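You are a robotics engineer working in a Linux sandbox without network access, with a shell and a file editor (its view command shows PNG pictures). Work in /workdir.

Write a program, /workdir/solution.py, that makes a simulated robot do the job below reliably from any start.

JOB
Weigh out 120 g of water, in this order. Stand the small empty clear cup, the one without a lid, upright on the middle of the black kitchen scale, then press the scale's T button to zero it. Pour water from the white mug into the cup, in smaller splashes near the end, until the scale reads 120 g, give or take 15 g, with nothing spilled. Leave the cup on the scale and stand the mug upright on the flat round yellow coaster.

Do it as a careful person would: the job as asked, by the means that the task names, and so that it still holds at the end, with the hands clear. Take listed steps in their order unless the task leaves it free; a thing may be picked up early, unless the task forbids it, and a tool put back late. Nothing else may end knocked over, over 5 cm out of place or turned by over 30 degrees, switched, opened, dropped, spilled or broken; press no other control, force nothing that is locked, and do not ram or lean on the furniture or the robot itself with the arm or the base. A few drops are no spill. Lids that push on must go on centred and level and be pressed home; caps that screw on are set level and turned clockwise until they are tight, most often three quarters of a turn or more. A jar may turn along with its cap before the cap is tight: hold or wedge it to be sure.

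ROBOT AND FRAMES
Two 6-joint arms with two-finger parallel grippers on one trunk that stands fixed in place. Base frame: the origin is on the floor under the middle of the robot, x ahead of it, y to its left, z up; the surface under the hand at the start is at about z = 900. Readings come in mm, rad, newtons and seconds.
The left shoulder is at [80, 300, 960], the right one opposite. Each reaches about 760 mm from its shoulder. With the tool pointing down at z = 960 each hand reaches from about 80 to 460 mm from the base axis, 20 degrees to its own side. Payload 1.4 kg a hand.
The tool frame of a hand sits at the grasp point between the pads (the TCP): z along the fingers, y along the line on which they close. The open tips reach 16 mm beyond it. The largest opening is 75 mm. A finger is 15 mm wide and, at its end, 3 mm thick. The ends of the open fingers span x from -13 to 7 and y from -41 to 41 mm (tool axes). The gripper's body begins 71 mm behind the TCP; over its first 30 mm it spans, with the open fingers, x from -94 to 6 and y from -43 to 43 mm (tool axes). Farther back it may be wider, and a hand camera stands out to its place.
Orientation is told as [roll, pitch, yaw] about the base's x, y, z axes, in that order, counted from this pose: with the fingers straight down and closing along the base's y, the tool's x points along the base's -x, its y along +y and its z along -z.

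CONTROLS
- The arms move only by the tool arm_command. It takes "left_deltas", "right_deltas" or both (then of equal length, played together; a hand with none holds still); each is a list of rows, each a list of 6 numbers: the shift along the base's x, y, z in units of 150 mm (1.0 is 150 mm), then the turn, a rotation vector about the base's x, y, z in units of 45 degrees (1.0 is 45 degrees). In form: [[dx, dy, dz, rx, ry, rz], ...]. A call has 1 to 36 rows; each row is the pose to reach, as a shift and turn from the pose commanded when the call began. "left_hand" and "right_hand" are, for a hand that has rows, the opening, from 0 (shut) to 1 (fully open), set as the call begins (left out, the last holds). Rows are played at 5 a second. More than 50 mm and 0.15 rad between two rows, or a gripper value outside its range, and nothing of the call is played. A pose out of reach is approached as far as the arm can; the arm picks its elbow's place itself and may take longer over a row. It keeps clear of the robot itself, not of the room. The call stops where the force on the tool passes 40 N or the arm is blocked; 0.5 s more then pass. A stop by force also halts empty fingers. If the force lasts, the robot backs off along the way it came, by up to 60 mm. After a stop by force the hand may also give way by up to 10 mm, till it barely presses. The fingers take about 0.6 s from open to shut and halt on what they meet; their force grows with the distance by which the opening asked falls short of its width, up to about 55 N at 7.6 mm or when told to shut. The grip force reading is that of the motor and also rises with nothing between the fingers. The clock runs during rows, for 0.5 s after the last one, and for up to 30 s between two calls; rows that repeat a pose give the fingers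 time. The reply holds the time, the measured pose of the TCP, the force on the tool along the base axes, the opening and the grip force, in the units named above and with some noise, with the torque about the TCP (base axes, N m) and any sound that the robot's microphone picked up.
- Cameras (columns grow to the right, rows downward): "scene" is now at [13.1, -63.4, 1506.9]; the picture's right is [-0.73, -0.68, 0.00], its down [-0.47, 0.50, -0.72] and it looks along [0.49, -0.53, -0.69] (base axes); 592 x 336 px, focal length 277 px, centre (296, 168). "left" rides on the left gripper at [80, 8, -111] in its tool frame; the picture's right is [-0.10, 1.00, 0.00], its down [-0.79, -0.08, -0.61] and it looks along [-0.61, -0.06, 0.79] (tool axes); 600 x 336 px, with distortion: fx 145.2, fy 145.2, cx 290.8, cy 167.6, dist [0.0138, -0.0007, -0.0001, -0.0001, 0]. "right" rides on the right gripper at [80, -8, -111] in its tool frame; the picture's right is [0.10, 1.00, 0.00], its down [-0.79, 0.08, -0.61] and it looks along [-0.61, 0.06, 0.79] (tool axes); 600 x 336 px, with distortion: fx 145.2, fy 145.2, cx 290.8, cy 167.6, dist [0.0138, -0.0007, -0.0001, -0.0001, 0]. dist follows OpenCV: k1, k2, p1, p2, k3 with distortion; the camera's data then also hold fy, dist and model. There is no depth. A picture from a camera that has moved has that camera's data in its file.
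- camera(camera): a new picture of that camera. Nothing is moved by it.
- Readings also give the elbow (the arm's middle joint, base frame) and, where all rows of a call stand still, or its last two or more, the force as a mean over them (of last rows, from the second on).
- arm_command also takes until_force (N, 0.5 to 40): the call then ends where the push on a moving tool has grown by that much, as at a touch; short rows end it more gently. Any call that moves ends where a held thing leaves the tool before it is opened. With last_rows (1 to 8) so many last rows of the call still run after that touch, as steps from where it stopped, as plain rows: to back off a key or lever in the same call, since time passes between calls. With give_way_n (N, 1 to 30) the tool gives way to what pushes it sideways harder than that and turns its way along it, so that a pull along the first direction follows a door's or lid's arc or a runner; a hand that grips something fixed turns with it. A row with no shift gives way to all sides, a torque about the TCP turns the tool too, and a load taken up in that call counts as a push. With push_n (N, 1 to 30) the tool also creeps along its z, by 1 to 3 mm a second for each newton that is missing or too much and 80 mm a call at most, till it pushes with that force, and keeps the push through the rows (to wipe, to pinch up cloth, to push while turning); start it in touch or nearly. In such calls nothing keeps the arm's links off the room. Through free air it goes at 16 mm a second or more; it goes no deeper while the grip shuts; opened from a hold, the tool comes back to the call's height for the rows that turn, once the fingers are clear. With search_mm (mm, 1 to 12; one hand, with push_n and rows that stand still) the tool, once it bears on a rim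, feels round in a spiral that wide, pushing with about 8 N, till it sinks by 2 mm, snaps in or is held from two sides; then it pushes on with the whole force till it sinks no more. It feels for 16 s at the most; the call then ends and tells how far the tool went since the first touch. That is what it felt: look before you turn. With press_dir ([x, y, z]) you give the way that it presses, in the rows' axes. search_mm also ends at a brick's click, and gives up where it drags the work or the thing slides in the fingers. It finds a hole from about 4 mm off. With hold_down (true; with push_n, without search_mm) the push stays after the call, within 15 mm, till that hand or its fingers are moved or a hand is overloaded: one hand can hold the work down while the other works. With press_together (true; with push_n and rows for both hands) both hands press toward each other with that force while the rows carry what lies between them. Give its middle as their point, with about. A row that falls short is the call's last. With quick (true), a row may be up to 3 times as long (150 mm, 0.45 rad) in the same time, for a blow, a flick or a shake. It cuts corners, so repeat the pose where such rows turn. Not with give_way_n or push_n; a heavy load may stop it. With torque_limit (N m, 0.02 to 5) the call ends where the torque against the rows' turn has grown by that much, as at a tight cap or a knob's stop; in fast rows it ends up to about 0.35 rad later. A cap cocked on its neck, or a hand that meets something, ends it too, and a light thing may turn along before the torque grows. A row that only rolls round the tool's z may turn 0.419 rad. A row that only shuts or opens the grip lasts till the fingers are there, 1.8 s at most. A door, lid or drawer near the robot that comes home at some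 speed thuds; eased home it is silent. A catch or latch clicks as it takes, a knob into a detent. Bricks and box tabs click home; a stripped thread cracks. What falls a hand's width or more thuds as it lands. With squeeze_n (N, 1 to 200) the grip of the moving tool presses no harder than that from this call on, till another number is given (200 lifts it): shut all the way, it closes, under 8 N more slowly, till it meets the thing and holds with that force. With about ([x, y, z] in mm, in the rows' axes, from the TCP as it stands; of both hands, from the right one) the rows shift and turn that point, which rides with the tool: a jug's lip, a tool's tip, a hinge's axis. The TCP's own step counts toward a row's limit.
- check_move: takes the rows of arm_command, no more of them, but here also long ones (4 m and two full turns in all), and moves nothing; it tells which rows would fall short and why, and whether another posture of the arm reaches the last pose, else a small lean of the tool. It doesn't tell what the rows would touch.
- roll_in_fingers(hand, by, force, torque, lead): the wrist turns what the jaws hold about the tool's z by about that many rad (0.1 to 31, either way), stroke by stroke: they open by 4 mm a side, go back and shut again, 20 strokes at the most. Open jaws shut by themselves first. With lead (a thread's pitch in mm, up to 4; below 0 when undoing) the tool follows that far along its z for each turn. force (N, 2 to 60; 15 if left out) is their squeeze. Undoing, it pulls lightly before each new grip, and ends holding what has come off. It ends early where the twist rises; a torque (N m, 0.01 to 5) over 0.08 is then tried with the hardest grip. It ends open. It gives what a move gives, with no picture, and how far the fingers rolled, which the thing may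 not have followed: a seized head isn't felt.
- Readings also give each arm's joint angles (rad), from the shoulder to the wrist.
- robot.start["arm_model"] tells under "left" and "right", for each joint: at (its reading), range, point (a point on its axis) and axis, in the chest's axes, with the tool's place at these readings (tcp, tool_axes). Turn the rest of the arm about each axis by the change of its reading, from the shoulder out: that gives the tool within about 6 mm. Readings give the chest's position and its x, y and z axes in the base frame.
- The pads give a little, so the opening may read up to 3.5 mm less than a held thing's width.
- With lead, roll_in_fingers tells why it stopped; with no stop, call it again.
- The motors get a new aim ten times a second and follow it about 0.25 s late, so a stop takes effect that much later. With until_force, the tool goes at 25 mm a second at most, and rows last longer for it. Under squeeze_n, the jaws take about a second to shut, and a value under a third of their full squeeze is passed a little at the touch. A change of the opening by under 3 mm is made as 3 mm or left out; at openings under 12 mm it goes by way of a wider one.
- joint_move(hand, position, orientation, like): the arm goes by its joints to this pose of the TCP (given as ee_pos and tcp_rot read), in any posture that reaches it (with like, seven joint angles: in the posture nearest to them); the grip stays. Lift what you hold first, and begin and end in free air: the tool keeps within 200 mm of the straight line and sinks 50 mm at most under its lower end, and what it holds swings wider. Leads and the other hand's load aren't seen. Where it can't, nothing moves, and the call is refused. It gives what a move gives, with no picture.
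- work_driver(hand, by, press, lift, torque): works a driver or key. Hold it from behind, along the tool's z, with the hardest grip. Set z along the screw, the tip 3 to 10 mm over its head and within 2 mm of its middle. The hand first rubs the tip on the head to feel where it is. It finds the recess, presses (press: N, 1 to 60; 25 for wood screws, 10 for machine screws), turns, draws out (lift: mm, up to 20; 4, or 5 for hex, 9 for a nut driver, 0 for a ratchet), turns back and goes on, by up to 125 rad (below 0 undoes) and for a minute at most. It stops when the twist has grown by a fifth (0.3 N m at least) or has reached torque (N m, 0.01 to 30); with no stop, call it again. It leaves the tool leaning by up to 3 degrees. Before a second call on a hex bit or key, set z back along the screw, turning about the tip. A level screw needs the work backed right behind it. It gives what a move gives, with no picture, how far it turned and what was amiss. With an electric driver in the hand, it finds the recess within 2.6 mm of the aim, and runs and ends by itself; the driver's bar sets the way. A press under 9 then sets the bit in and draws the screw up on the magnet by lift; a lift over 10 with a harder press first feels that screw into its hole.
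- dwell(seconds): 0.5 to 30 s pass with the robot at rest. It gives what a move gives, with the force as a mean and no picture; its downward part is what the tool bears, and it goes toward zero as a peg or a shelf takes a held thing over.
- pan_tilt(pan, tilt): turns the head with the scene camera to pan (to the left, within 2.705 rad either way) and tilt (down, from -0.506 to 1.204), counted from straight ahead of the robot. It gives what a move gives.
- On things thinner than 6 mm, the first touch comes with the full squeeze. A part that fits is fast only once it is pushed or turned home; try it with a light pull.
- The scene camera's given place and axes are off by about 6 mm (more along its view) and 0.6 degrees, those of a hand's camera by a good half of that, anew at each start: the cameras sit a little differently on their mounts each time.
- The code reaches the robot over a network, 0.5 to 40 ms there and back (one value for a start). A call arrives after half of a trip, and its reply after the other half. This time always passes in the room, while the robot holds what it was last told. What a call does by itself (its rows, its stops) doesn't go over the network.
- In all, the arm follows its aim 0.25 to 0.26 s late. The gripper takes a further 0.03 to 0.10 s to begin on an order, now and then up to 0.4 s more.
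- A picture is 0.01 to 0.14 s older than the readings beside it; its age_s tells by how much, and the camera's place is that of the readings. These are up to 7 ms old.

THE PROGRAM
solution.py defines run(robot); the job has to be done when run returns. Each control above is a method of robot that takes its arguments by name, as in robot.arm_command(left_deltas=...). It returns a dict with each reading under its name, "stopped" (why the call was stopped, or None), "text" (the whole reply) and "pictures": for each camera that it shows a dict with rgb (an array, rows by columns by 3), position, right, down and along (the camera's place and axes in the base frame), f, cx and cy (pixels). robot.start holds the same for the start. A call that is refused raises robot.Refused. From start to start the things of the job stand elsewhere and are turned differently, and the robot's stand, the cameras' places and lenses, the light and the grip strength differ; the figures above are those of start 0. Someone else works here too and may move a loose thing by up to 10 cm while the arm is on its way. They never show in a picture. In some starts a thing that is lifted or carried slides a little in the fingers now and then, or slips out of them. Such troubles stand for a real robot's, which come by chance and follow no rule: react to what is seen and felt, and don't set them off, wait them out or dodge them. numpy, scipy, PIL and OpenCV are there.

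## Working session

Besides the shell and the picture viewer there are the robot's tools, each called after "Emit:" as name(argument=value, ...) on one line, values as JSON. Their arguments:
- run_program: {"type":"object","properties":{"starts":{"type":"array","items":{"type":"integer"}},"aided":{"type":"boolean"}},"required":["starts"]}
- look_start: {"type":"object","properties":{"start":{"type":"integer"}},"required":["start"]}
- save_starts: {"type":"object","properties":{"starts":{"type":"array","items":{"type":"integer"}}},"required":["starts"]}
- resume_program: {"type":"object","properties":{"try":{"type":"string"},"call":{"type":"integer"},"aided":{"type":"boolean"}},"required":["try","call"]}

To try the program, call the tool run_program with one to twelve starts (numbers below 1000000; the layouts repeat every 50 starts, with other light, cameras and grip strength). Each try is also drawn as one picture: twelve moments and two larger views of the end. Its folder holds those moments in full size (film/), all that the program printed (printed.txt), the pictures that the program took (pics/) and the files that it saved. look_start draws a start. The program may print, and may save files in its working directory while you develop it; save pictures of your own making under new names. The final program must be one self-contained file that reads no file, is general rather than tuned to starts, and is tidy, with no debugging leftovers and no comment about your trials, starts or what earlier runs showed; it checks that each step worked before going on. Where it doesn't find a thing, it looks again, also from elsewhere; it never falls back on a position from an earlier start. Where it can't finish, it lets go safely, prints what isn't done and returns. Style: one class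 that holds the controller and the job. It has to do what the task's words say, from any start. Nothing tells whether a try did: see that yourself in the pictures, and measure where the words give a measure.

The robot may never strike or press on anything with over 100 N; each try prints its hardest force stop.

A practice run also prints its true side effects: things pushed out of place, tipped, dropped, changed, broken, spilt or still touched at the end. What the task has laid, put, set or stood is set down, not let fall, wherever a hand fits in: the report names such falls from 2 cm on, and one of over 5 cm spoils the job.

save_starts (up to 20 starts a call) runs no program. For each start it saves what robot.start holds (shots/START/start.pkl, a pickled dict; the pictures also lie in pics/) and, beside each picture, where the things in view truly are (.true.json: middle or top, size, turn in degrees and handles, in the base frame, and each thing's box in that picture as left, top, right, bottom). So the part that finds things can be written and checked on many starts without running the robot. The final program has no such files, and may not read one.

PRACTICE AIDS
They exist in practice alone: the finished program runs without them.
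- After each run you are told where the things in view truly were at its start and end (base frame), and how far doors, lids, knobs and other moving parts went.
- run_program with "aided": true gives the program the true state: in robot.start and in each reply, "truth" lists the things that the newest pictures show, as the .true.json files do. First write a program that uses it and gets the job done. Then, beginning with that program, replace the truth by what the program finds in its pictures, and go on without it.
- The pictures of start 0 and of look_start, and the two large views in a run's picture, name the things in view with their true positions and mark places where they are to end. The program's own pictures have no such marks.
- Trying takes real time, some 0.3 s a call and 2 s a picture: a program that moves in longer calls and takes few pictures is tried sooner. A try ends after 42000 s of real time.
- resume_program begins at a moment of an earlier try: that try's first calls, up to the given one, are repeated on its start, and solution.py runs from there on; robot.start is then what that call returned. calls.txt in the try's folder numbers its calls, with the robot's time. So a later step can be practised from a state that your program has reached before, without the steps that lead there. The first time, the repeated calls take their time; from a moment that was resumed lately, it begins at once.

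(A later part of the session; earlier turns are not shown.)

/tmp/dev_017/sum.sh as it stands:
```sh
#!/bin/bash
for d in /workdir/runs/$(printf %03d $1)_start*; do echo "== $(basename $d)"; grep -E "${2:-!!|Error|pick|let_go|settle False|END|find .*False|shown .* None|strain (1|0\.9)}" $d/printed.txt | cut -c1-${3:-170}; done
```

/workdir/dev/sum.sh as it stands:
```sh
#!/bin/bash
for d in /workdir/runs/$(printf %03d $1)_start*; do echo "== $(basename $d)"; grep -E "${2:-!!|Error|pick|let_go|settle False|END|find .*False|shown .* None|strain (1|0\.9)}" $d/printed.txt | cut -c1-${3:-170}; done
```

```bash
cd /workdir; ls; dev/sum.sh 23 'BITE|pick|LOOSE|!!|let_go|look R' 170 | head -300
```

```text
bak
build
dev
pics
py
runs
shots
solution.py
start0
== 023_start112
 27  36.6 pick ['mug', 'right', 30, 5.2, 40] -> True gap 6.2 cup[-1  3  0] mug[-1 -2  0] (33 100 24) tilt 0.0/0 yaw+0
 30  36.6   look R sc+66/0 mu+87/0 |S sc+100/0 co?18/0 mu+92/0 cu+94/0   E  cup[-1  3  0] mug[ 0 -1 -1] (34 101 22) tilt 0.8/0 yaw-1
 32  46.6 let_go mug ([420.0, -111.0, 956.0], 1, [899.0, 1013.0]) [-5.4, -0.7, -2.2]
 54  73.9 pick ['mug', 'right', 50, 10.5, 200] -> True gap 10.1 cup[ 0  2 -1] mug[-4 -1  0] (-63 75 74) tilt 0.0/0 yaw+0
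 54  73.9 BITE 10.0
 59  77.1   look R o78:1/0.2 sc+62/0 co+84/0 mu+72/0 cu?33/0 |S sc+100/0 co+100/0 mu+72/1 cu+90/0   E  cup[ 0  2 -1] mug[-4 -1 -1] (-61 77 72) tilt 1.3/1 yaw+0
 63  81.7   look R o86:2/0.5 sc+90/0 co+59/0 mu+72/0 cu+56/2 |S sc+100/0 co+100/0 mu+88/1 cu+90/0   E  cup[ 1  2 -1] mug[-4  0  0] (-61 77 72) tilt 29.9/30
 68  87.5   look R o69:2/0.3 sc-50/0 co+90/0 mu+78/0 cu+68/0 |S sc+100/0 co+100/0 mu+90/0 cu+94/0   E  cup[ 1  2 -1] mug[-3  0  1] (-61 77 71) tilt 0.3/3 yaw+0
 73  94.4 let_go mug ([421.0, -109.0, 957.0], 3, [899.0, 1016.0]) [-0.3, 2.4, 2.1]
 97 124.9 pick ['mug', 'right', 50, 10.5, 200] -> True gap 10.1 cup[ 1  2 -1] mug[-2 -1  0] (-72 74 74) tilt 0.0/0 yaw+0
 97 124.9 BITE 0.0
102 128.1   look R o76:1/0.2 sc-58/0 co+75/0 mu+82/0 cu+78/0 |S sc+100/0 co+100/0 mu+86/0 cu+90/0   E  cup[ 1  2 -1] mug[-2 -1 -2] (-71 76 72) tilt 1.3/0 yaw+0
106 132.7   look R o79:3/0.8 sc+83/0 co+55/0 mu+64/0 cu+47/0 |S sc+100/0 co+100/0 mu+95/0 cu+88/0   E  cup[ 2  2 -1] mug[-2  0 -1] (-70 76 71) tilt 29.3/29
111 138.5   look R o69:2/0.3 sc-51/0 co+58/0 mu+74/0 cu+47/0 |S sc+100/0 co+100/0 mu+100/0 cu+96/0   E  cup[ 2  2 -1] mug[-3 -1  0] (-69 76 71) tilt 0.2/3 yaw+0
117 146.0 let_go mug ([422.0, -107.0, 958.0], 3, [899.0, 1016.0]) [-0.6, 0.6, 2.8]
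139 172.9 pick ['mug', 'right', 50, 10.5, 200] -> True gap 10.1 cup[ 1  2 -1] mug[-5 -2  0] (-62 75 73) tilt 0.0/0 yaw+0
139 172.9 BITE 10.0
144 176.1   look R o77:1/0.2 sc+62/0 co+78/0 mu+78/0 cu?40/0 |S sc+100/0 co+100/0 mu+95/1 cu+94/0   E  cup[ 1  2 -1] mug[-3 -1 -1] (-62 77 72) tilt 1.5/0 yaw+0
148 180.7   look R o80:3/0.4 sc+89/0 co-54/0 mu+76/0 cu+58/1 |S sc+100/0 co+100/0 mu+95/0 cu+92/0   E  cup[ 2  2 -1] mug[-5  0  1] (-61 76 71) tilt 29.9/30
153 186.6   look R o69:1/0.2 sc-48/0 co+61/0 mu+78/0 cu+66/0 |S sc+100/0 co+100/0 mu+97/0 cu+94/0   E  cup[ 2  2 -1] mug[-3  0  0] (-62 76 71) tilt 0.4/3 yaw+0
158 193.1 let_go mug ([422.0, -106.0, 957.0], 3, [899.0, 1015.0]) [-0.5, 0.4, 2.0]
183 223.6 pick ['mug', 'right', 50, 10.5, 200] -> True gap 10.1 cup[ 1  2 -1] mug[-3 -2  0] (-72 76 74) tilt 0.0/1 yaw+0
183 223.6 BITE 0.0
188 226.8   look R o78:1/0.2 sc+66/0 co+79/0 mu+76/0 cu+53/0 |S sc+100/0 co+100/0 mu+97/0 cu+94/0   E  cup[ 2  2 -1] mug[-2 -1 -2] (-71 78 72) tilt 1.6/1 yaw+0
192 231.4   look R o80:2/0.4 sc+92/0 co-53/0 mu+66/0 cu+47/0 |S sc+100/0 co+100/0 mu+100/0 cu+88/0   E  cup[ 2  2 -1] mug[-3 -1 -1] (-70 78 72) tilt 29.6/29
197 237.3   look R o69:2/0.4 sc-51/0 co+78/0 mu+70/0 cu+54/0 |S sc+100/0 co+100/0 mu+100/1 cu+92/0   E  cup[ 2  2 -1] mug[-3 -1  0] (-69 77 71) tilt 0.5/3 yaw+0
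201 243.1 let_go mug ([423.0, -104.0, 957.0], 3, [899.0, 1016.0]) [-2.8, -3.1, -1.1]
== 023_start121
 30  41.5 pick ['mug', 'right', 30, 5.2, 40] -> True gap 4.8 cup[2 5 0] mug[-3 -2 -1] (6 103 33) tilt 0.0/1 yaw-4
 33  41.5   look R o93:1/0.1 co+92/0 mu+85/0 |S sc+100/0 mu+91/0 cu+88/0   E  cup[2 4 0] mug[-2 -2 -1] (7 104 32) tilt 1.8/1 yaw-2
 34  46.5 let_go mug ([464.0, -76.0, 957.0], 2, [900.0, 1013.0]) [-5.1, -3.8, 0.0]
 56  74.7 pick ['mug', 'right', 50, 10.5, 200] -> True gap 10.0 cup[ 1  4 -1] mug[-3 -3  0] (-63 75 74) tilt 0.0/0 yaw+0
 56  74.7 BITE 10.0
 61  78.0   look R o78:1/0.2 sc+94/0 co+63/0 mu+67/0 cu+42/0 |S sc+100/0 co+100/0 mu+73/1 cu+90/0   E  cup[ 1  4 -1] mug[-2 -2 -1] (-62 77 73) tilt 1.5/0 yaw+0
 65  82.5   look R o94:1/0.2 sc+92/0 co+81/0 mu+62/0 cu+44/0 |S sc+100/0 co+100/0 mu+98/0 cu+90/0   E  cup[ 1  4 -1] mug[-3 -1  1] (-61 76 72) tilt 29.9/29
 70  88.2   look R o72:1/0.1 sc+100/0 co+55/0 mu+60/0 cu-32/0 |S sc+100/0 co+100/0 mu+90/0 cu+86/0   E  cup[ 2  4 -1] mug[-2 -2  0] (-61 76 72) tilt 0.3/2 yaw+0
 75  95.2 let_go mug ([465.0, -76.0, 957.0], 2, [899.0, 1014.0]) [-2.0, 0.1, 3.0]
 98 125.4 pick ['mug', 'right', 50, 10.5, 200] -> True gap 10.0 cup[ 2  4 -1] mug[-2 -1  0] (-72 75 73) tilt 0.0/0 yaw+0
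 98 125.4 BITE 0.0
103 128.7   LOOSE right joints [0.75, 0.88]
103 128.7   look R o90:3/0.5 sc+100/0 co+57/0 mu+67/0 cu-38/0 |S sc+100/0 co+100/0 mu+73/1 cu+88/0   E  cup[ 2  4 -1] mug[-2 -1 -2] (-71 77 73) tilt 1.5/0 yaw+0
107 133.0   look R o96:0/0.1 sc+96/0 co+100/0 mu+50/0 cu+53/0 |S sc+100/0 co+100/0 mu+96/0 cu+88/0   E  cup[ 2  4 -1] mug[-3 -1  0] (-69 76 71) tilt 29.7/29
112 138.8   look R o88:0/0.1 sc+100/0 co+63/0 mu+63/0 cu-38/0 |S sc+100/0 co+100/0 mu+81/1 cu+88/0   E  cup[ 2  4 -1] mug[-3 -2 -2] (-70 77 72) tilt 0.3/2 yaw+0
116 144.6 let_go mug ([465.0, -75.0, 957.0], 2, [899.0, 1014.0]) [2.3, -1.1, 2.4]
138 173.2 pick ['mug', 'right', 50, 10.5, 200] -> True gap 10.4 cup[ 2  4 -1] mug[-2 -2  0] (-63 75 74) tilt 0.0/0 yaw+0
138 173.2 BITE 10.0
143 176.5   look R o77:2/0.3 sc+100/0 co+61/0 mu+65/0 cu+53/0 |S sc+100/0 co+100/0 mu+76/0 cu+88/0   E  cup[ 3  4 -1] mug[-2 -2 -1] (-62 78 73) tilt 1.4/0 yaw+0
147 181.0   look R o97:0/0.1 sc+96/0 co+83/0 mu+66/0 cu+40/0 |S sc+100/0 co+100/0 mu+100/0 cu+83/0   E  cup[ 3  4 -1] mug[-3 -1  1] (-61 76 72) tilt 29.7/29
152 186.8   look R o73:0/0.1 sc+100/0 co+59/0 mu+69/0 cu+42/0 |S sc+100/0 co+100/0 mu+81/1 cu+88/0   E  cup[ 3  4 -1] mug[-3 -2 -1] (-61 78 72) tilt 0.5/2 yaw+0
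157 193.8 let_go mug ([464.0, -76.0, 957.0], 2, [899.0, 1014.0]) [-0.2, -0.4, 2.0]
179 223.1 pick ['mug', 'right', 50, 10.5, 200] -> True gap 10.4 cup[ 3  4 -1] mug[-2 -1  0] (-73 73 74) tilt 0.0/0 yaw-1
179 223.1 BITE 0.0
184 226.4   LOOSE right joints [0.75, 0.92]
184 226.4   look R o94:3/0.6 sc+100/0 co+84/0 mu+70/0 cu+40/0 |S sc+100/0 co+100/0 mu+72/2 cu+86/0   E  cup[ 3  4 -1] mug[-2 -1 -3] (-72 76 73) tilt 1.1/0 yaw+0
188 230.8   look R o95:0/0.1 sc+96/0 co+93/0 mu+56/0 cu+50/0 |S sc+100/0 co+100/0 mu+91/0 cu+86/0   E  cup[ 3  4 -1] mug[-2 -1  0] (-70 74 72) tilt 29.7/29
193 236.6   LOOSE right joints [0.78, 0.92]
193 236.6   look R o89:1/0.4 sc+94/0 co+67/0 mu+70/0 cu-34/0 |S sc+100/0 co+100/0 mu+89/1 cu+88/0   E  cup[ 3  4 -1] mug[-2 -2 -1] (-71 75 73) tilt 0.4/2 yaw-1
197 242.3 let_go mug ([464.0, -75.0, 956.0], 2, [899.0, 1014.0]) [-1.6, -1.2, 1.8]
== 023_start138
 29  39.7 pick ['mug', 'right', 30, 5.2, 40] -> True gap 7.0 cup[-1  5  0] mug[ 3 -2  0] (30 102 33) tilt 0.0/1 yaw-1
 32  39.7   look R sc+88/0 co+100/0 mu+71/0 |S sc+100/0 co+85/0 mu+95/0 cu+77/0   E  cup[-1  5 -1] mug[ 3 -1 -1] (32 102 31) tilt 2.2/1 yaw+0
 34  48.5 let_go mug ([511.0, -119.0, 955.0], 1, [900.0, 1011.0]) [-5.5, -0.5, -2.9]
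 59  79.0 pick ['mug', 'right', 50, 10.5, 200] -> True gap 10.0 cup[ 0  5 -1] mug[ 0 -2  0] (-63 73 73) tilt 0.0/0 yaw+1
 59  79.0 BITE 10.0
 62  82.3   LOOSE mug [0.75, 0.85, 0.82]
 64  82.3   LOOSE right joints [0.35, 0.71]
 64  82.3   look R o70:4/0.7 sc-53/0 co+79/0 mu+82/0 |S sc+100/0 co+100/0 mu-40/1 cu+81/0   E  cup[-1  5 -1] mug[-3 -3 -2] (-59 75 71) tilt 3.3/0 yaw+0
 68  87.1   look R o92:4/0.2 sc+90/1 co+85/0 mu+78/0 cu+41/1 |S sc+87/0 mu+67/0 cu+83/0   E  cup[ 0  5 -1] mug[-2 -2  0] (-60 75 71) tilt 30.4/31
 73  93.0   LOOSE right joints [0.25, 0.34]
 73  93.0   look R o35:0/0.0 sc-27/0 co+85/0 mu+85/0 |S sc+100/0 co+100/0 mu+85/3 cu+71/0   E  cup[ 0  5 -1] mug[ 2 -1  0] (-59 75 71) tilt 1.9/2 yaw+1
 78  99.7 let_go mug ([512.0, -121.0, 957.0], 3, [899.0, 1016.0]) [-0.4, -0.7, 3.1]
107 135.5 pick ['mug', 'right', 50, 10.5, 200] -> True gap 10.5 cup[-1  5 -1] mug[ 3 -1  0] (-73 77 74) tilt 0.0/0 yaw+1
107 135.5 BITE 0.0
112 138.8   look R o73:3/0.3 sc+60/0 co+85/1 mu+82/0 |S sc+100/0 co+100/0 mu-40/0 cu+83/0   E  cup[ 0  5 -1] mug[ 0 -2 -1] (-70 78 73) tilt 1.4/0 yaw+0
116 143.3   look R o88:3/0.3 sc+92/0 co+70/0 mu+69/0 cu+45/1 |S sc+88/0 mu+78/0 cu+77/0   E  cup[ 0  5 -1] mug[-1 -1  0] (-70 78 72) tilt 30.0/30
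121 148.9   LOOSE right joints [0.5, 0.65]
121 148.9   look R o33:0/0.0 sc-35/0 co+76/0 mu+88/0 |S sc+100/0 co+100/0 mu+87/2 cu+77/0   E  cup[ 0  4 -1] mug[2 0 0] (-69 78 72) tilt 0.8/2 yaw+0
126 155.6 let_go mug ([512.0, -120.0, 957.0], 3, [899.0, 1015.0]) [-0.1, 1.1, 2.7]
149 183.8 pick ['mug', 'right', 50, 10.5, 200] -> True gap 10.0 cup[ 0  4 -1] mug[ 3 -2  0] (-62 74 73) tilt 0.0/0 yaw+1
149 183.8 BITE 10.0
154 187.0   look R o36:0/0.0 sc-56/0 co+70/0 mu+92/0 |S sc+100/0 co+100/0 mu+84/1 cu+83/0   E  cup[ 0  4 -1] mug[ 3 -1 -2] (-61 75 72) tilt 1.4/1 yaw+0
158 191.5   look R o89:3/0.7 sc+94/0 co+71/0 mu+70/0 cu+47/1 |S sc+91/0 mu+91/0 cu+81/0   E  cup[ 0  4 -1] mug[ 0 -1  0] (-60 75 71) tilt 29.0/29
163 197.4   look R o20:0/0.0 sc-48/0 co+57/1 mu+80/0 |S sc+100/0 co+100/0 mu+97/1 cu+79/0   E  cup[ 0  4 -1] mug[ 1 -2  0] (-60 75 71) tilt 0.1/3 yaw+0
168 204.2 let_go mug ([513.0, -119.0, 957.0], 2, [899.0, 1015.0]) [-0.5, 0.6, 2.0]
192 233.1 pick ['mug', 'right', 50, 10.5, 200] -> True gap 10.3 cup[ 0  4 -1] mug[ 2 -1  0] (-72 73 73) tilt 0.0/0 yaw+0
192 233.1 BITE 0.0
197 236.4   LOOSE right joints [0.43, 0.8]
197 236.4   look R o80:4/0.5 sc-55/0 co+98/0 mu+86/0 |S sc+100/0 co+100/0 mu+78/1 cu+86/0   E  cup[ 0  4 -1] mug[ 0 -1 -1] (-70 74 72) tilt 2.4/0 yaw+0
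201 240.9   look R o87:4/0.3 sc+88/0 co+76/0 mu+68/0 cu+41/1 |S sc+89/0 mu+82/0 cu+79/0   E  cup[ 0  4 -1] mug[-2  0  0] (-69 75 71) tilt 29.9/30
206 246.6   LOOSE right joints [0.2, 0.33]
206 246.6   look R o36:0/0.0 sc-46/0 co+88/0 mu+84/0 |S sc+100/0 co+100/0 mu+87/1 cu+81/0   E  cup[ 0  4 -1] mug[1 0 1] (-68 75 70) tilt 1.3/2 yaw+0
211 253.3 let_go mug ([514.0, -119.0, 958.0], 3, [899.0, 1017.0]) [-1.8, 0.5, 3.3]
== 023_start144
 29  38.2 pick ['mug', 'right', 50, 10.5, 200] -> True gap 10.3 cup[0 2 0] mug[1 0 0] (-63 73 73) tilt 0.0/0 yaw-1
 29  38.2 BITE 10.0
 34  41.5   look R sc+70/0 co-53/0 mu+78/0 |S sc+100/0 co+100/0 mu+87/0 cu+94/0   E  cup[0 2 0] mug[2 0 1] (-62 74 72) tilt 1.1/0 yaw-2
 38  46.0   LOOSE right joints [0.63, 0.82]
 38  46.0   look R o82:6/0.9 sc+66/0 co+100/0 mu+88/0 |S sc+90/0 co+100/0 mu+100/1 cu+96/0   E  cup[ 0  2 -1] mug[ 1  1 -3] (-62 74 72) tilt 28.9/29
 43  52.0   look R sc?57/0 co+79/0 mu+82/0 |S sc+100/0 co+100/0 mu+100/0 cu+98/0   E  cup[ 0  2 -1] mug[ 3  0 -3] (-62 74 71) tilt 0.3/3 yaw-3
 48  58.7 let_go mug ([470.0, -166.0, 958.0], 3, [899.0, 1016.0]) [0.2, -0.1, 1.5]
 73  90.3 pick ['mug', 'right', 50, 10.5, 200] -> True gap 10.7 cup[ 0  2 -1] mug[2 0 0] (-74 69 69) tilt 0.0/0 yaw+0
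 73  90.3 BITE 0.0
 78  93.6   LOOSE right joints [0.76, 0.86]
 78  93.6   look R o85:4/0.3 sc?56/0 co+100/0 mu+83/0 |S sc+100/0 co+100/0 mu+92/1 cu+96/0   E  cup[ 0  2 -1] mug[ 2 -1 -3] (-74 71 68) tilt 1.2/1 yaw+0
 82  98.2   look R o92:1/0.2 sc+81/0 co+96/0 mu+75/0 |S sc+94/0 co+100/0 mu+100/0 cu+98/0   E  cup[ 0  2 -1] mug[ 2 -1 -2] (-73 71 68) tilt 29.6/30
 87 104.0   look R o80:0/0.2 sc?54/0 co+100/0 mu+87/0 |S sc+100/0 co+100/0 mu+100/0 cu+92/0   E  cup[ 0  2 -1] mug[ 3 -1 -3] (-73 71 66) tilt 1.4/2 yaw+0
 92 110.9 let_go mug ([467.0, -161.0, 958.0], 3, [899.0, 1017.0]) [-1.0, -0.3, 1.7]
118 142.3 pick ['mug', 'right', 50, 10.5, 200] -> True gap 10.1 cup[ 0  2 -1] mug[2 0 0] (-63 74 73) tilt 0.0/0 yaw+0
118 142.3 BITE 10.0
123 145.6   look R sc+65/0 co+80/1 mu+82/0 |S sc+100/0 co+100/0 mu+96/0 cu+98/0   E  cup[ 0  1 -1] mug[ 3  0 -2] (-63 74 72) tilt 1.2/0 yaw-1
127 150.1   look R o88:1/0.1 sc+79/0 co+84/0 mu+80/0 |S sc+92/0 co+100/0 mu+100/0 cu+96/0   E  cup[ 0  1 -1] mug[ 1  1 -1] (-62 75 71) tilt 29.1/29
132 155.8   look R sc?54/0 co+93/0 mu+84/0 |S sc+100/0 co+100/0 mu+100/0 cu+94/0   E  cup[ 0  1 -1] mug[ 2 -1 -2] (-62 75 70) tilt 0.9/2 yaw-1
137 162.5 let_go mug ([464.0, -160.0, 958.0], 3, [900.0, 1016.0]) [-1.8, -0.8, 1.9]
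164 195.1 pick ['mug', 'right', 50, 10.5, 200] -> True gap 10.7 cup[ 0  1 -1] mug[ 1 -1  0] (-71 70 69) tilt 0.0/0 yaw+0
164 195.1 BITE 0.0
167 198.4   LOOSE mug [0.56, 0.76, 0.67]
169 198.4   look R o79:2/0.2 sc?53/0 co+94/0 mu+87/0 |S sc+100/0 co+100/0 mu+100/0 cu+96/0   E  cup[ 0  1 -1] mug[ 1 -1 -2] (-70 71 67) tilt 1.8/1 yaw+0
173 203.0   look R o87:1/0.2 sc+80/0 co+93/0 mu+68/0 |S sc+96/0 co+100/0 mu+100/0 cu+92/0   E  cup[ 0  1 -1] mug[ 0 -1 -1] (-69 71 67) tilt 29.6/30
178 208.7   look R o74:0/0.2 sc?48/0 co+100/0 mu+83/0 |S sc+100/0 co+100/0 mu+100/0 cu+94/0   E  cup[ 0  1 -1] mug[ 1  0 -1] (-70 72 66) tilt 0.4/3 yaw+0
182 214.3 let_go mug ([463.0, -158.0, 958.0], 3, [899.0, 1017.0]) [-0.2, 0.6, 1.3]
== 023_start146
 21  28.7   LOOSE right joints [0.62, 0.72]
 31  39.0 pick ['mug', 'right', 50, 10.5, 200] -> True gap 10.0 cup[4 2 0] mug[0 4 0] (-63 74 74) tilt 0.0/0 yaw-2
 31  39.0 BITE 10.0
 36  42.3   look R o41:0/0.0 sc?40/0 co-42/0 mu+62/0 |S sc+100/0 co+100/0 mu+85/0 cu+96/0   E  cup[4 2 0] mug[-2  2  0] (-63 73 72) tilt 1.0/1 yaw-1
 40  46.7   LOOSE right joints [0.59, 0.81]
 40  46.7   look R o82:9/0.8 sc+61/1 co+100/0 mu+90/0 |S sc+100/0 co+83/0 mu+89/2 cu+96/0   E  cup[4 2 0] mug[-6  1  0] (-62 73 73) tilt 30.1/31
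 45  52.6   look R o76:2/0.6 sc?37/0 co+71/0 mu+60/0 |S sc+100/0 co+100/0 mu?18/1 cu+94/0   E  cup[5 2 0] mug[-6  3 -4] (-61 73 73) tilt 0.5/4 yaw-1
 50  59.2 let_go mug ([533.0, -205.0, 958.0], 4, [899.0, 1018.0]) [2.0, 1.5, 2.6]
 78  93.4 pick ['mug', 'right', 50, 10.5, 200] -> True gap 10.5 cup[ 5  2 -1] mug[-3  1  0] (-73 76 73) tilt 0.0/0 yaw-3
 78  93.4 BITE 0.0
 83  96.6   look R o78:4/0.6 sc?44/0 co+59/0 mu+68/0 |S sc+100/0 co+100/0 mu+95/0 cu+92/0   E  cup[ 4  2 -1] mug[-4  1  2] (-71 74 72) tilt 1.7/1 yaw+0
 87 101.1   LOOSE right joints [0.66, 0.84]
 87 101.1   look R o85:8/0.7 sc+65/0 co+100/0 mu+90/0 |S sc+100/0 ~ co-50/0 mu+100/2 cu+94/0   E  cup[ 5  2 -1] mug[-7  1  0] (-70 74 71) tilt 29.2/30
 92 107.0   look R o83:2/0.5 sc?50/0 co+96/1 mu+76/0 |S sc+100/0 co+100/1 mu?18/0 cu+96/0   E  cup[ 4  2 -1] mug[-7  2 -3] (-69 75 71) tilt 0.9/3 yaw-1
 97 113.8 let_go mug ([537.0, -205.0, 958.0], 3, [900.0, 1016.0]) [-2.1, -0.2, 2.7]
120 141.3 pick ['mug', 'right', 50, 10.5, 200] -> True gap 10.0 cup[ 4  2 -1] mug[-5  2  0] (-63 76 74) tilt 0.0/0 yaw-3
120 141.3 BITE 10.0
125 144.6   look R o78:4/0.5 sc?44/0 co+65/0 mu+56/1 |S sc+100/0 co+100/0 mu+100/1 cu+96/0   E  cup[ 4  2 -1] mug[-9  3  1] (-53 75 77) tilt 3.8/9 yaw-1
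129 149.2   look R o80:3/0.3 sc-57/0 co+67/0 mu+78/0 cu+82/0 |S sc+100/0 co+100/0 mu+94/1 cu+96/0   E  cup[ 4  2 -1] mug[-10   2   3] (-53 74 78) tilt 29.7/30
134 155.1   look R o80:1/0.5 sc?41/0 co+57/0 mu+64/0 |S sc+100/0 co+100/0 mu+100/0 cu+92/0   E  cup[ 4  2 -1] mug[-9  2  1] (-52 75 77) tilt 2.1/8 yaw-1
144 167.4 let_go mug ([546.0, -206.0, 963.0], 10, [898.0, 1028.0]) [-1.0, -0.1, -0.9]
166 194.7 pick ['mug', 'right', 50, 10.5, 200] -> True gap 10.5 cup[ 4  2 -1] mug[-6  1  0] (-73 72 73) tilt 0.0/0 yaw-2
166 194.7 BITE 0.0
171 198.0   look R sc+68/0 co+90/2 mu+54/0 |S sc+100/0 co+75/0 mu+100/1 cu+92/0   E  cup[ 4  2 -1] mug[-7  1  1] (-72 72 73) tilt 2.0/1 yaw-1
175 202.4   look R o82:4/0.4 sc-54/0 co+80/0 mu+66/0 |S sc+90/0 co?11/0 mu+89/0 cu+92/0   E  cup[ 4  2 -1] mug[-7  1  2] (-70 73 73) tilt 30.5/29
180 208.2   look R sc+82/1 co+96/0 mu+65/0 |S sc+100/0 co+73/0 mu+65/0 cu+92/0   E  cup[ 4  2 -1] mug[-6  0 -1] (-70 73 72) tilt 1.1/1 yaw-1
185 215.1 let_go mug ([549.0, -196.0, 957.0], 2, [899.0, 1014.0]) [-0.3, 0.2, 2.2]
== 023_start147
 27  39.2 pick ['mug', 'right', 30, 5.2, 40] -> True gap 5.4 cup[0 2 0] mug[ 5 -1  0] (33 103 -27) tilt 0.0/0 yaw+5
 30  39.2   look R o96:1/0.1 sc+100/0 co+85/0 mu+69/0 cu-33/0 |S sc+100/0 co+100/0 mu+67/0 cu+83/0   E  cup[0 3 0] mug[ 3 -7  1] (32 103 -24) tilt 1.9/0 yaw+2
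 32  49.7 let_go mug ([455.0, -254.0, 956.0], 2, [899.0, 1013.0]) [-3.4, -3.3, -4.0]
 52  75.9 pick ['mug', 'right', 30, 5.2, 40] -> True gap 4.4 cup[ 0  3 -1] mug[ 7 -6 -2] (31 104 21) tilt 0.0/2 yaw+6
 55  75.9   look R o91:0/0.1 sc+87/0 mu+84/0 cu+49/0 |S sc+100/0 co+100/0 mu+100/0 cu+83/0   E  cup[ 0  3 -1] mug[ 3 -7 -1] (32 103 22) tilt 1.9/2 yaw+3
 56  81.4 let_go mug ([436.0, -239.0, 956.0], 1, [900.0, 1012.0]) [-5.5, -3.1, -3.0]
 77 106.6 pick ['mug', 'right', 50, 10.5, 200] -> False gap 50.3 cup[ 0  3 -1] mug[ 1 -4  0] yaw+0
 93 123.2   LOOSE right joints [0.29, 0.4]
 96 129.7 pick ['mug', 'right', 50, 10.5, 200] -> True gap 10.2 cup[ 0  3 -1] mug[ 3 -6  0] (-63 75 73) tilt 0.0/0 yaw+1
 96 129.7 BITE 10.0
101 133.1   LOOSE right joints [0.28, 0.59]
101 133.1   look R o32:0/0.0 sc-40/1 co+76/0 mu+84/0 cu-25/2 |S sc+100/0 co+96/0 mu+72/0 cu+90/0   E  cup[ 0  3 -1] mug[ 3 -5 -1] (-63 75 72) tilt 0.9/0 yaw+0
105 137.7   look R o64:3/1.3 sc-45/0 co+67/0 mu+63/0 cu-35/0 |S sc+100/0 co+100/0 mu+72/0 cu+81/0   E  cup[ 0  3 -1] mug[ 5 -7 -2] (-62 74 72) tilt 28.7/29
110 143.9   LOOSE right joints [0.32, 0.43]
110 143.9   look R o35:0/0.0 sc-27/1 co+100/0 mu+70/0 cu-36/0 |S sc+100/0 co+98/0 mu+78/0 cu+84/0   E  cup[ 0  3 -1] mug[ 3 -5 -1] (-62 74 72) tilt 1.3/3 yaw+0
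114 149.5 let_go mug ([434.0, -239.0, 956.0], 1, [900.0, 1013.0]) [-0.1, 0.9, 0.9]
134 172.8   LOOSE right joints [0.31, 0.41]
139 181.6 pick ['mug', 'right', 50, 10.5, 200] -> True gap 10.5 cup[ 0  3 -1] mug[ 4 -7  0] (-73 74 74) tilt 0.0/0 yaw+3
139 181.6 BITE 0.0
144 184.9   LOOSE right joints [0.34, 0.45]
144 184.9   look R o52:0/0.0 sc-40/0 mu+84/0 cu+51/0 |S sc+100/0 co+98/0 mu+64/0 cu+83/0   E  cup[ 0  3 -1] mug[ 0 -1  3] (-71 76 79) tilt 4.8/9 yaw+2
146 190.0   LOOSE mug [0.29, 0.47, 0.51]
148 190.0   look R o52:0/0.0 sc-30/0 co-48/0 mu+60/0 cu+48/5 |S sc+100/0 co+100/0 mu+72/2 cu+83/0   E  cup[ 0  3 -1] mug[ 4 -2  1] (-70 77 89) tilt 29.5/33
153 197.7   LOOSE right joints [0.31, 0.4]
153 197.7   look R o30:0/0.0 sc-54/0 co+100/1 ~ mu-50/0 cu+42/0 |S sc+100/0 co+100/0 mu+91/1 cu+83/0   E  cup[ 0  3 -1] mug[ 0 -4  3] (-72 71 98) tilt 19.4/21
159 209.0 let_go mug ([436.0, -238.0, 955.0], 1, [899.0, 1011.0]) [2.6, 1.5, 2.2]
179 232.4   LOOSE right joints [0.3, 0.4]
184 241.2 pick ['mug', 'right', 50, 10.5, 200] -> True gap 10.2 cup[ 1  3 -1] mug[ 2 -8 -1] (-63 74 74) tilt 0.0/1 yaw+1
184 241.2 BITE 10.0
189 244.6   look R o32:0/0.0 sc-9/0 co+76/0 mu+85/0 cu-38/0 |S sc+100/0 co+100/0 mu+80/2 cu+79/0   E  cup[ 1  3 -1] mug[ 1 -6  0] (-62 73 73) tilt 0.7/1 yaw+0
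193 249.3   look R o62:4/1.0 sc-46/0 co+65/0 mu+71/0 cu-33/0 |S sc+100/0 co+97/0 mu+73/2 cu+83/0   E  cup[ 0  3 -1] mug[ 5 -7 -3] (-61 72 73) tilt 29.5/31
198 255.3   look R o40:0/0.0 sc-41/1 co+78/0 mu+73/0 cu+46/0 |S sc+100/0 co+100/0 mu+83/0 cu+84/0   E  cup[ 1  3 -1] mug[ 0 -3  1] (-60 72 73) tilt 1.1/3 yaw+0
204 263.3 let_go mug ([439.0, -240.0, 957.0], 2, [899.0, 1014.0]) [-0.6, -1.2, -3.0]
227 292.9 pick ['mug', 'right', 50, 10.5, 200] -> True gap 10.5 cup[ 0  3 -1] mug[ 3 -5  0] (-73 75 73) tilt 0.0/0 yaw+2
227 292.9 BITE 0.0
232 296.2   LOOSE right joints [0.2, 0.54]
232 296.2   look R o52:0/0.0 sc-41/0 mu+75/0 cu+53/0 |S sc+100/0 co+96/0 mu+71/1 cu+83/0   E  cup[ 0  3 -1] mug[-1 -1  3] (-72 77 80) tilt 6.8/11 yaw+0
234 301.5   LOOSE mug [0.45, 0.55, 0.5]
236 301.5   look R o50:0/0.0 sc-28/0 co-44/1 mu+59/0 cu+55/5 |S sc+100/0 co+100/0 mu+66/2 cu+81/0   E  cup[ 0  3 -1] mug[ 5 -1 -1] (-71 79 87) tilt 29.2/34
241 308.9   LOOSE right joints [0.34, 0.52]
241 308.9   look R o32:0/0.0 sc-38/1 co+100/1 ~ mu-52/0 cu-39/1 |S sc+100/0 co+100/0 mu+91/1 cu+84/0   E  cup[ 0  3 -1] mug[-1 -4  2] (-73 71 97) tilt 20.1/22
248 321.4 let_go mug ([444.0, -238.0, 955.0], 1, [899.0, 1011.0]) [1.0, 1.3, 3.9]
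```

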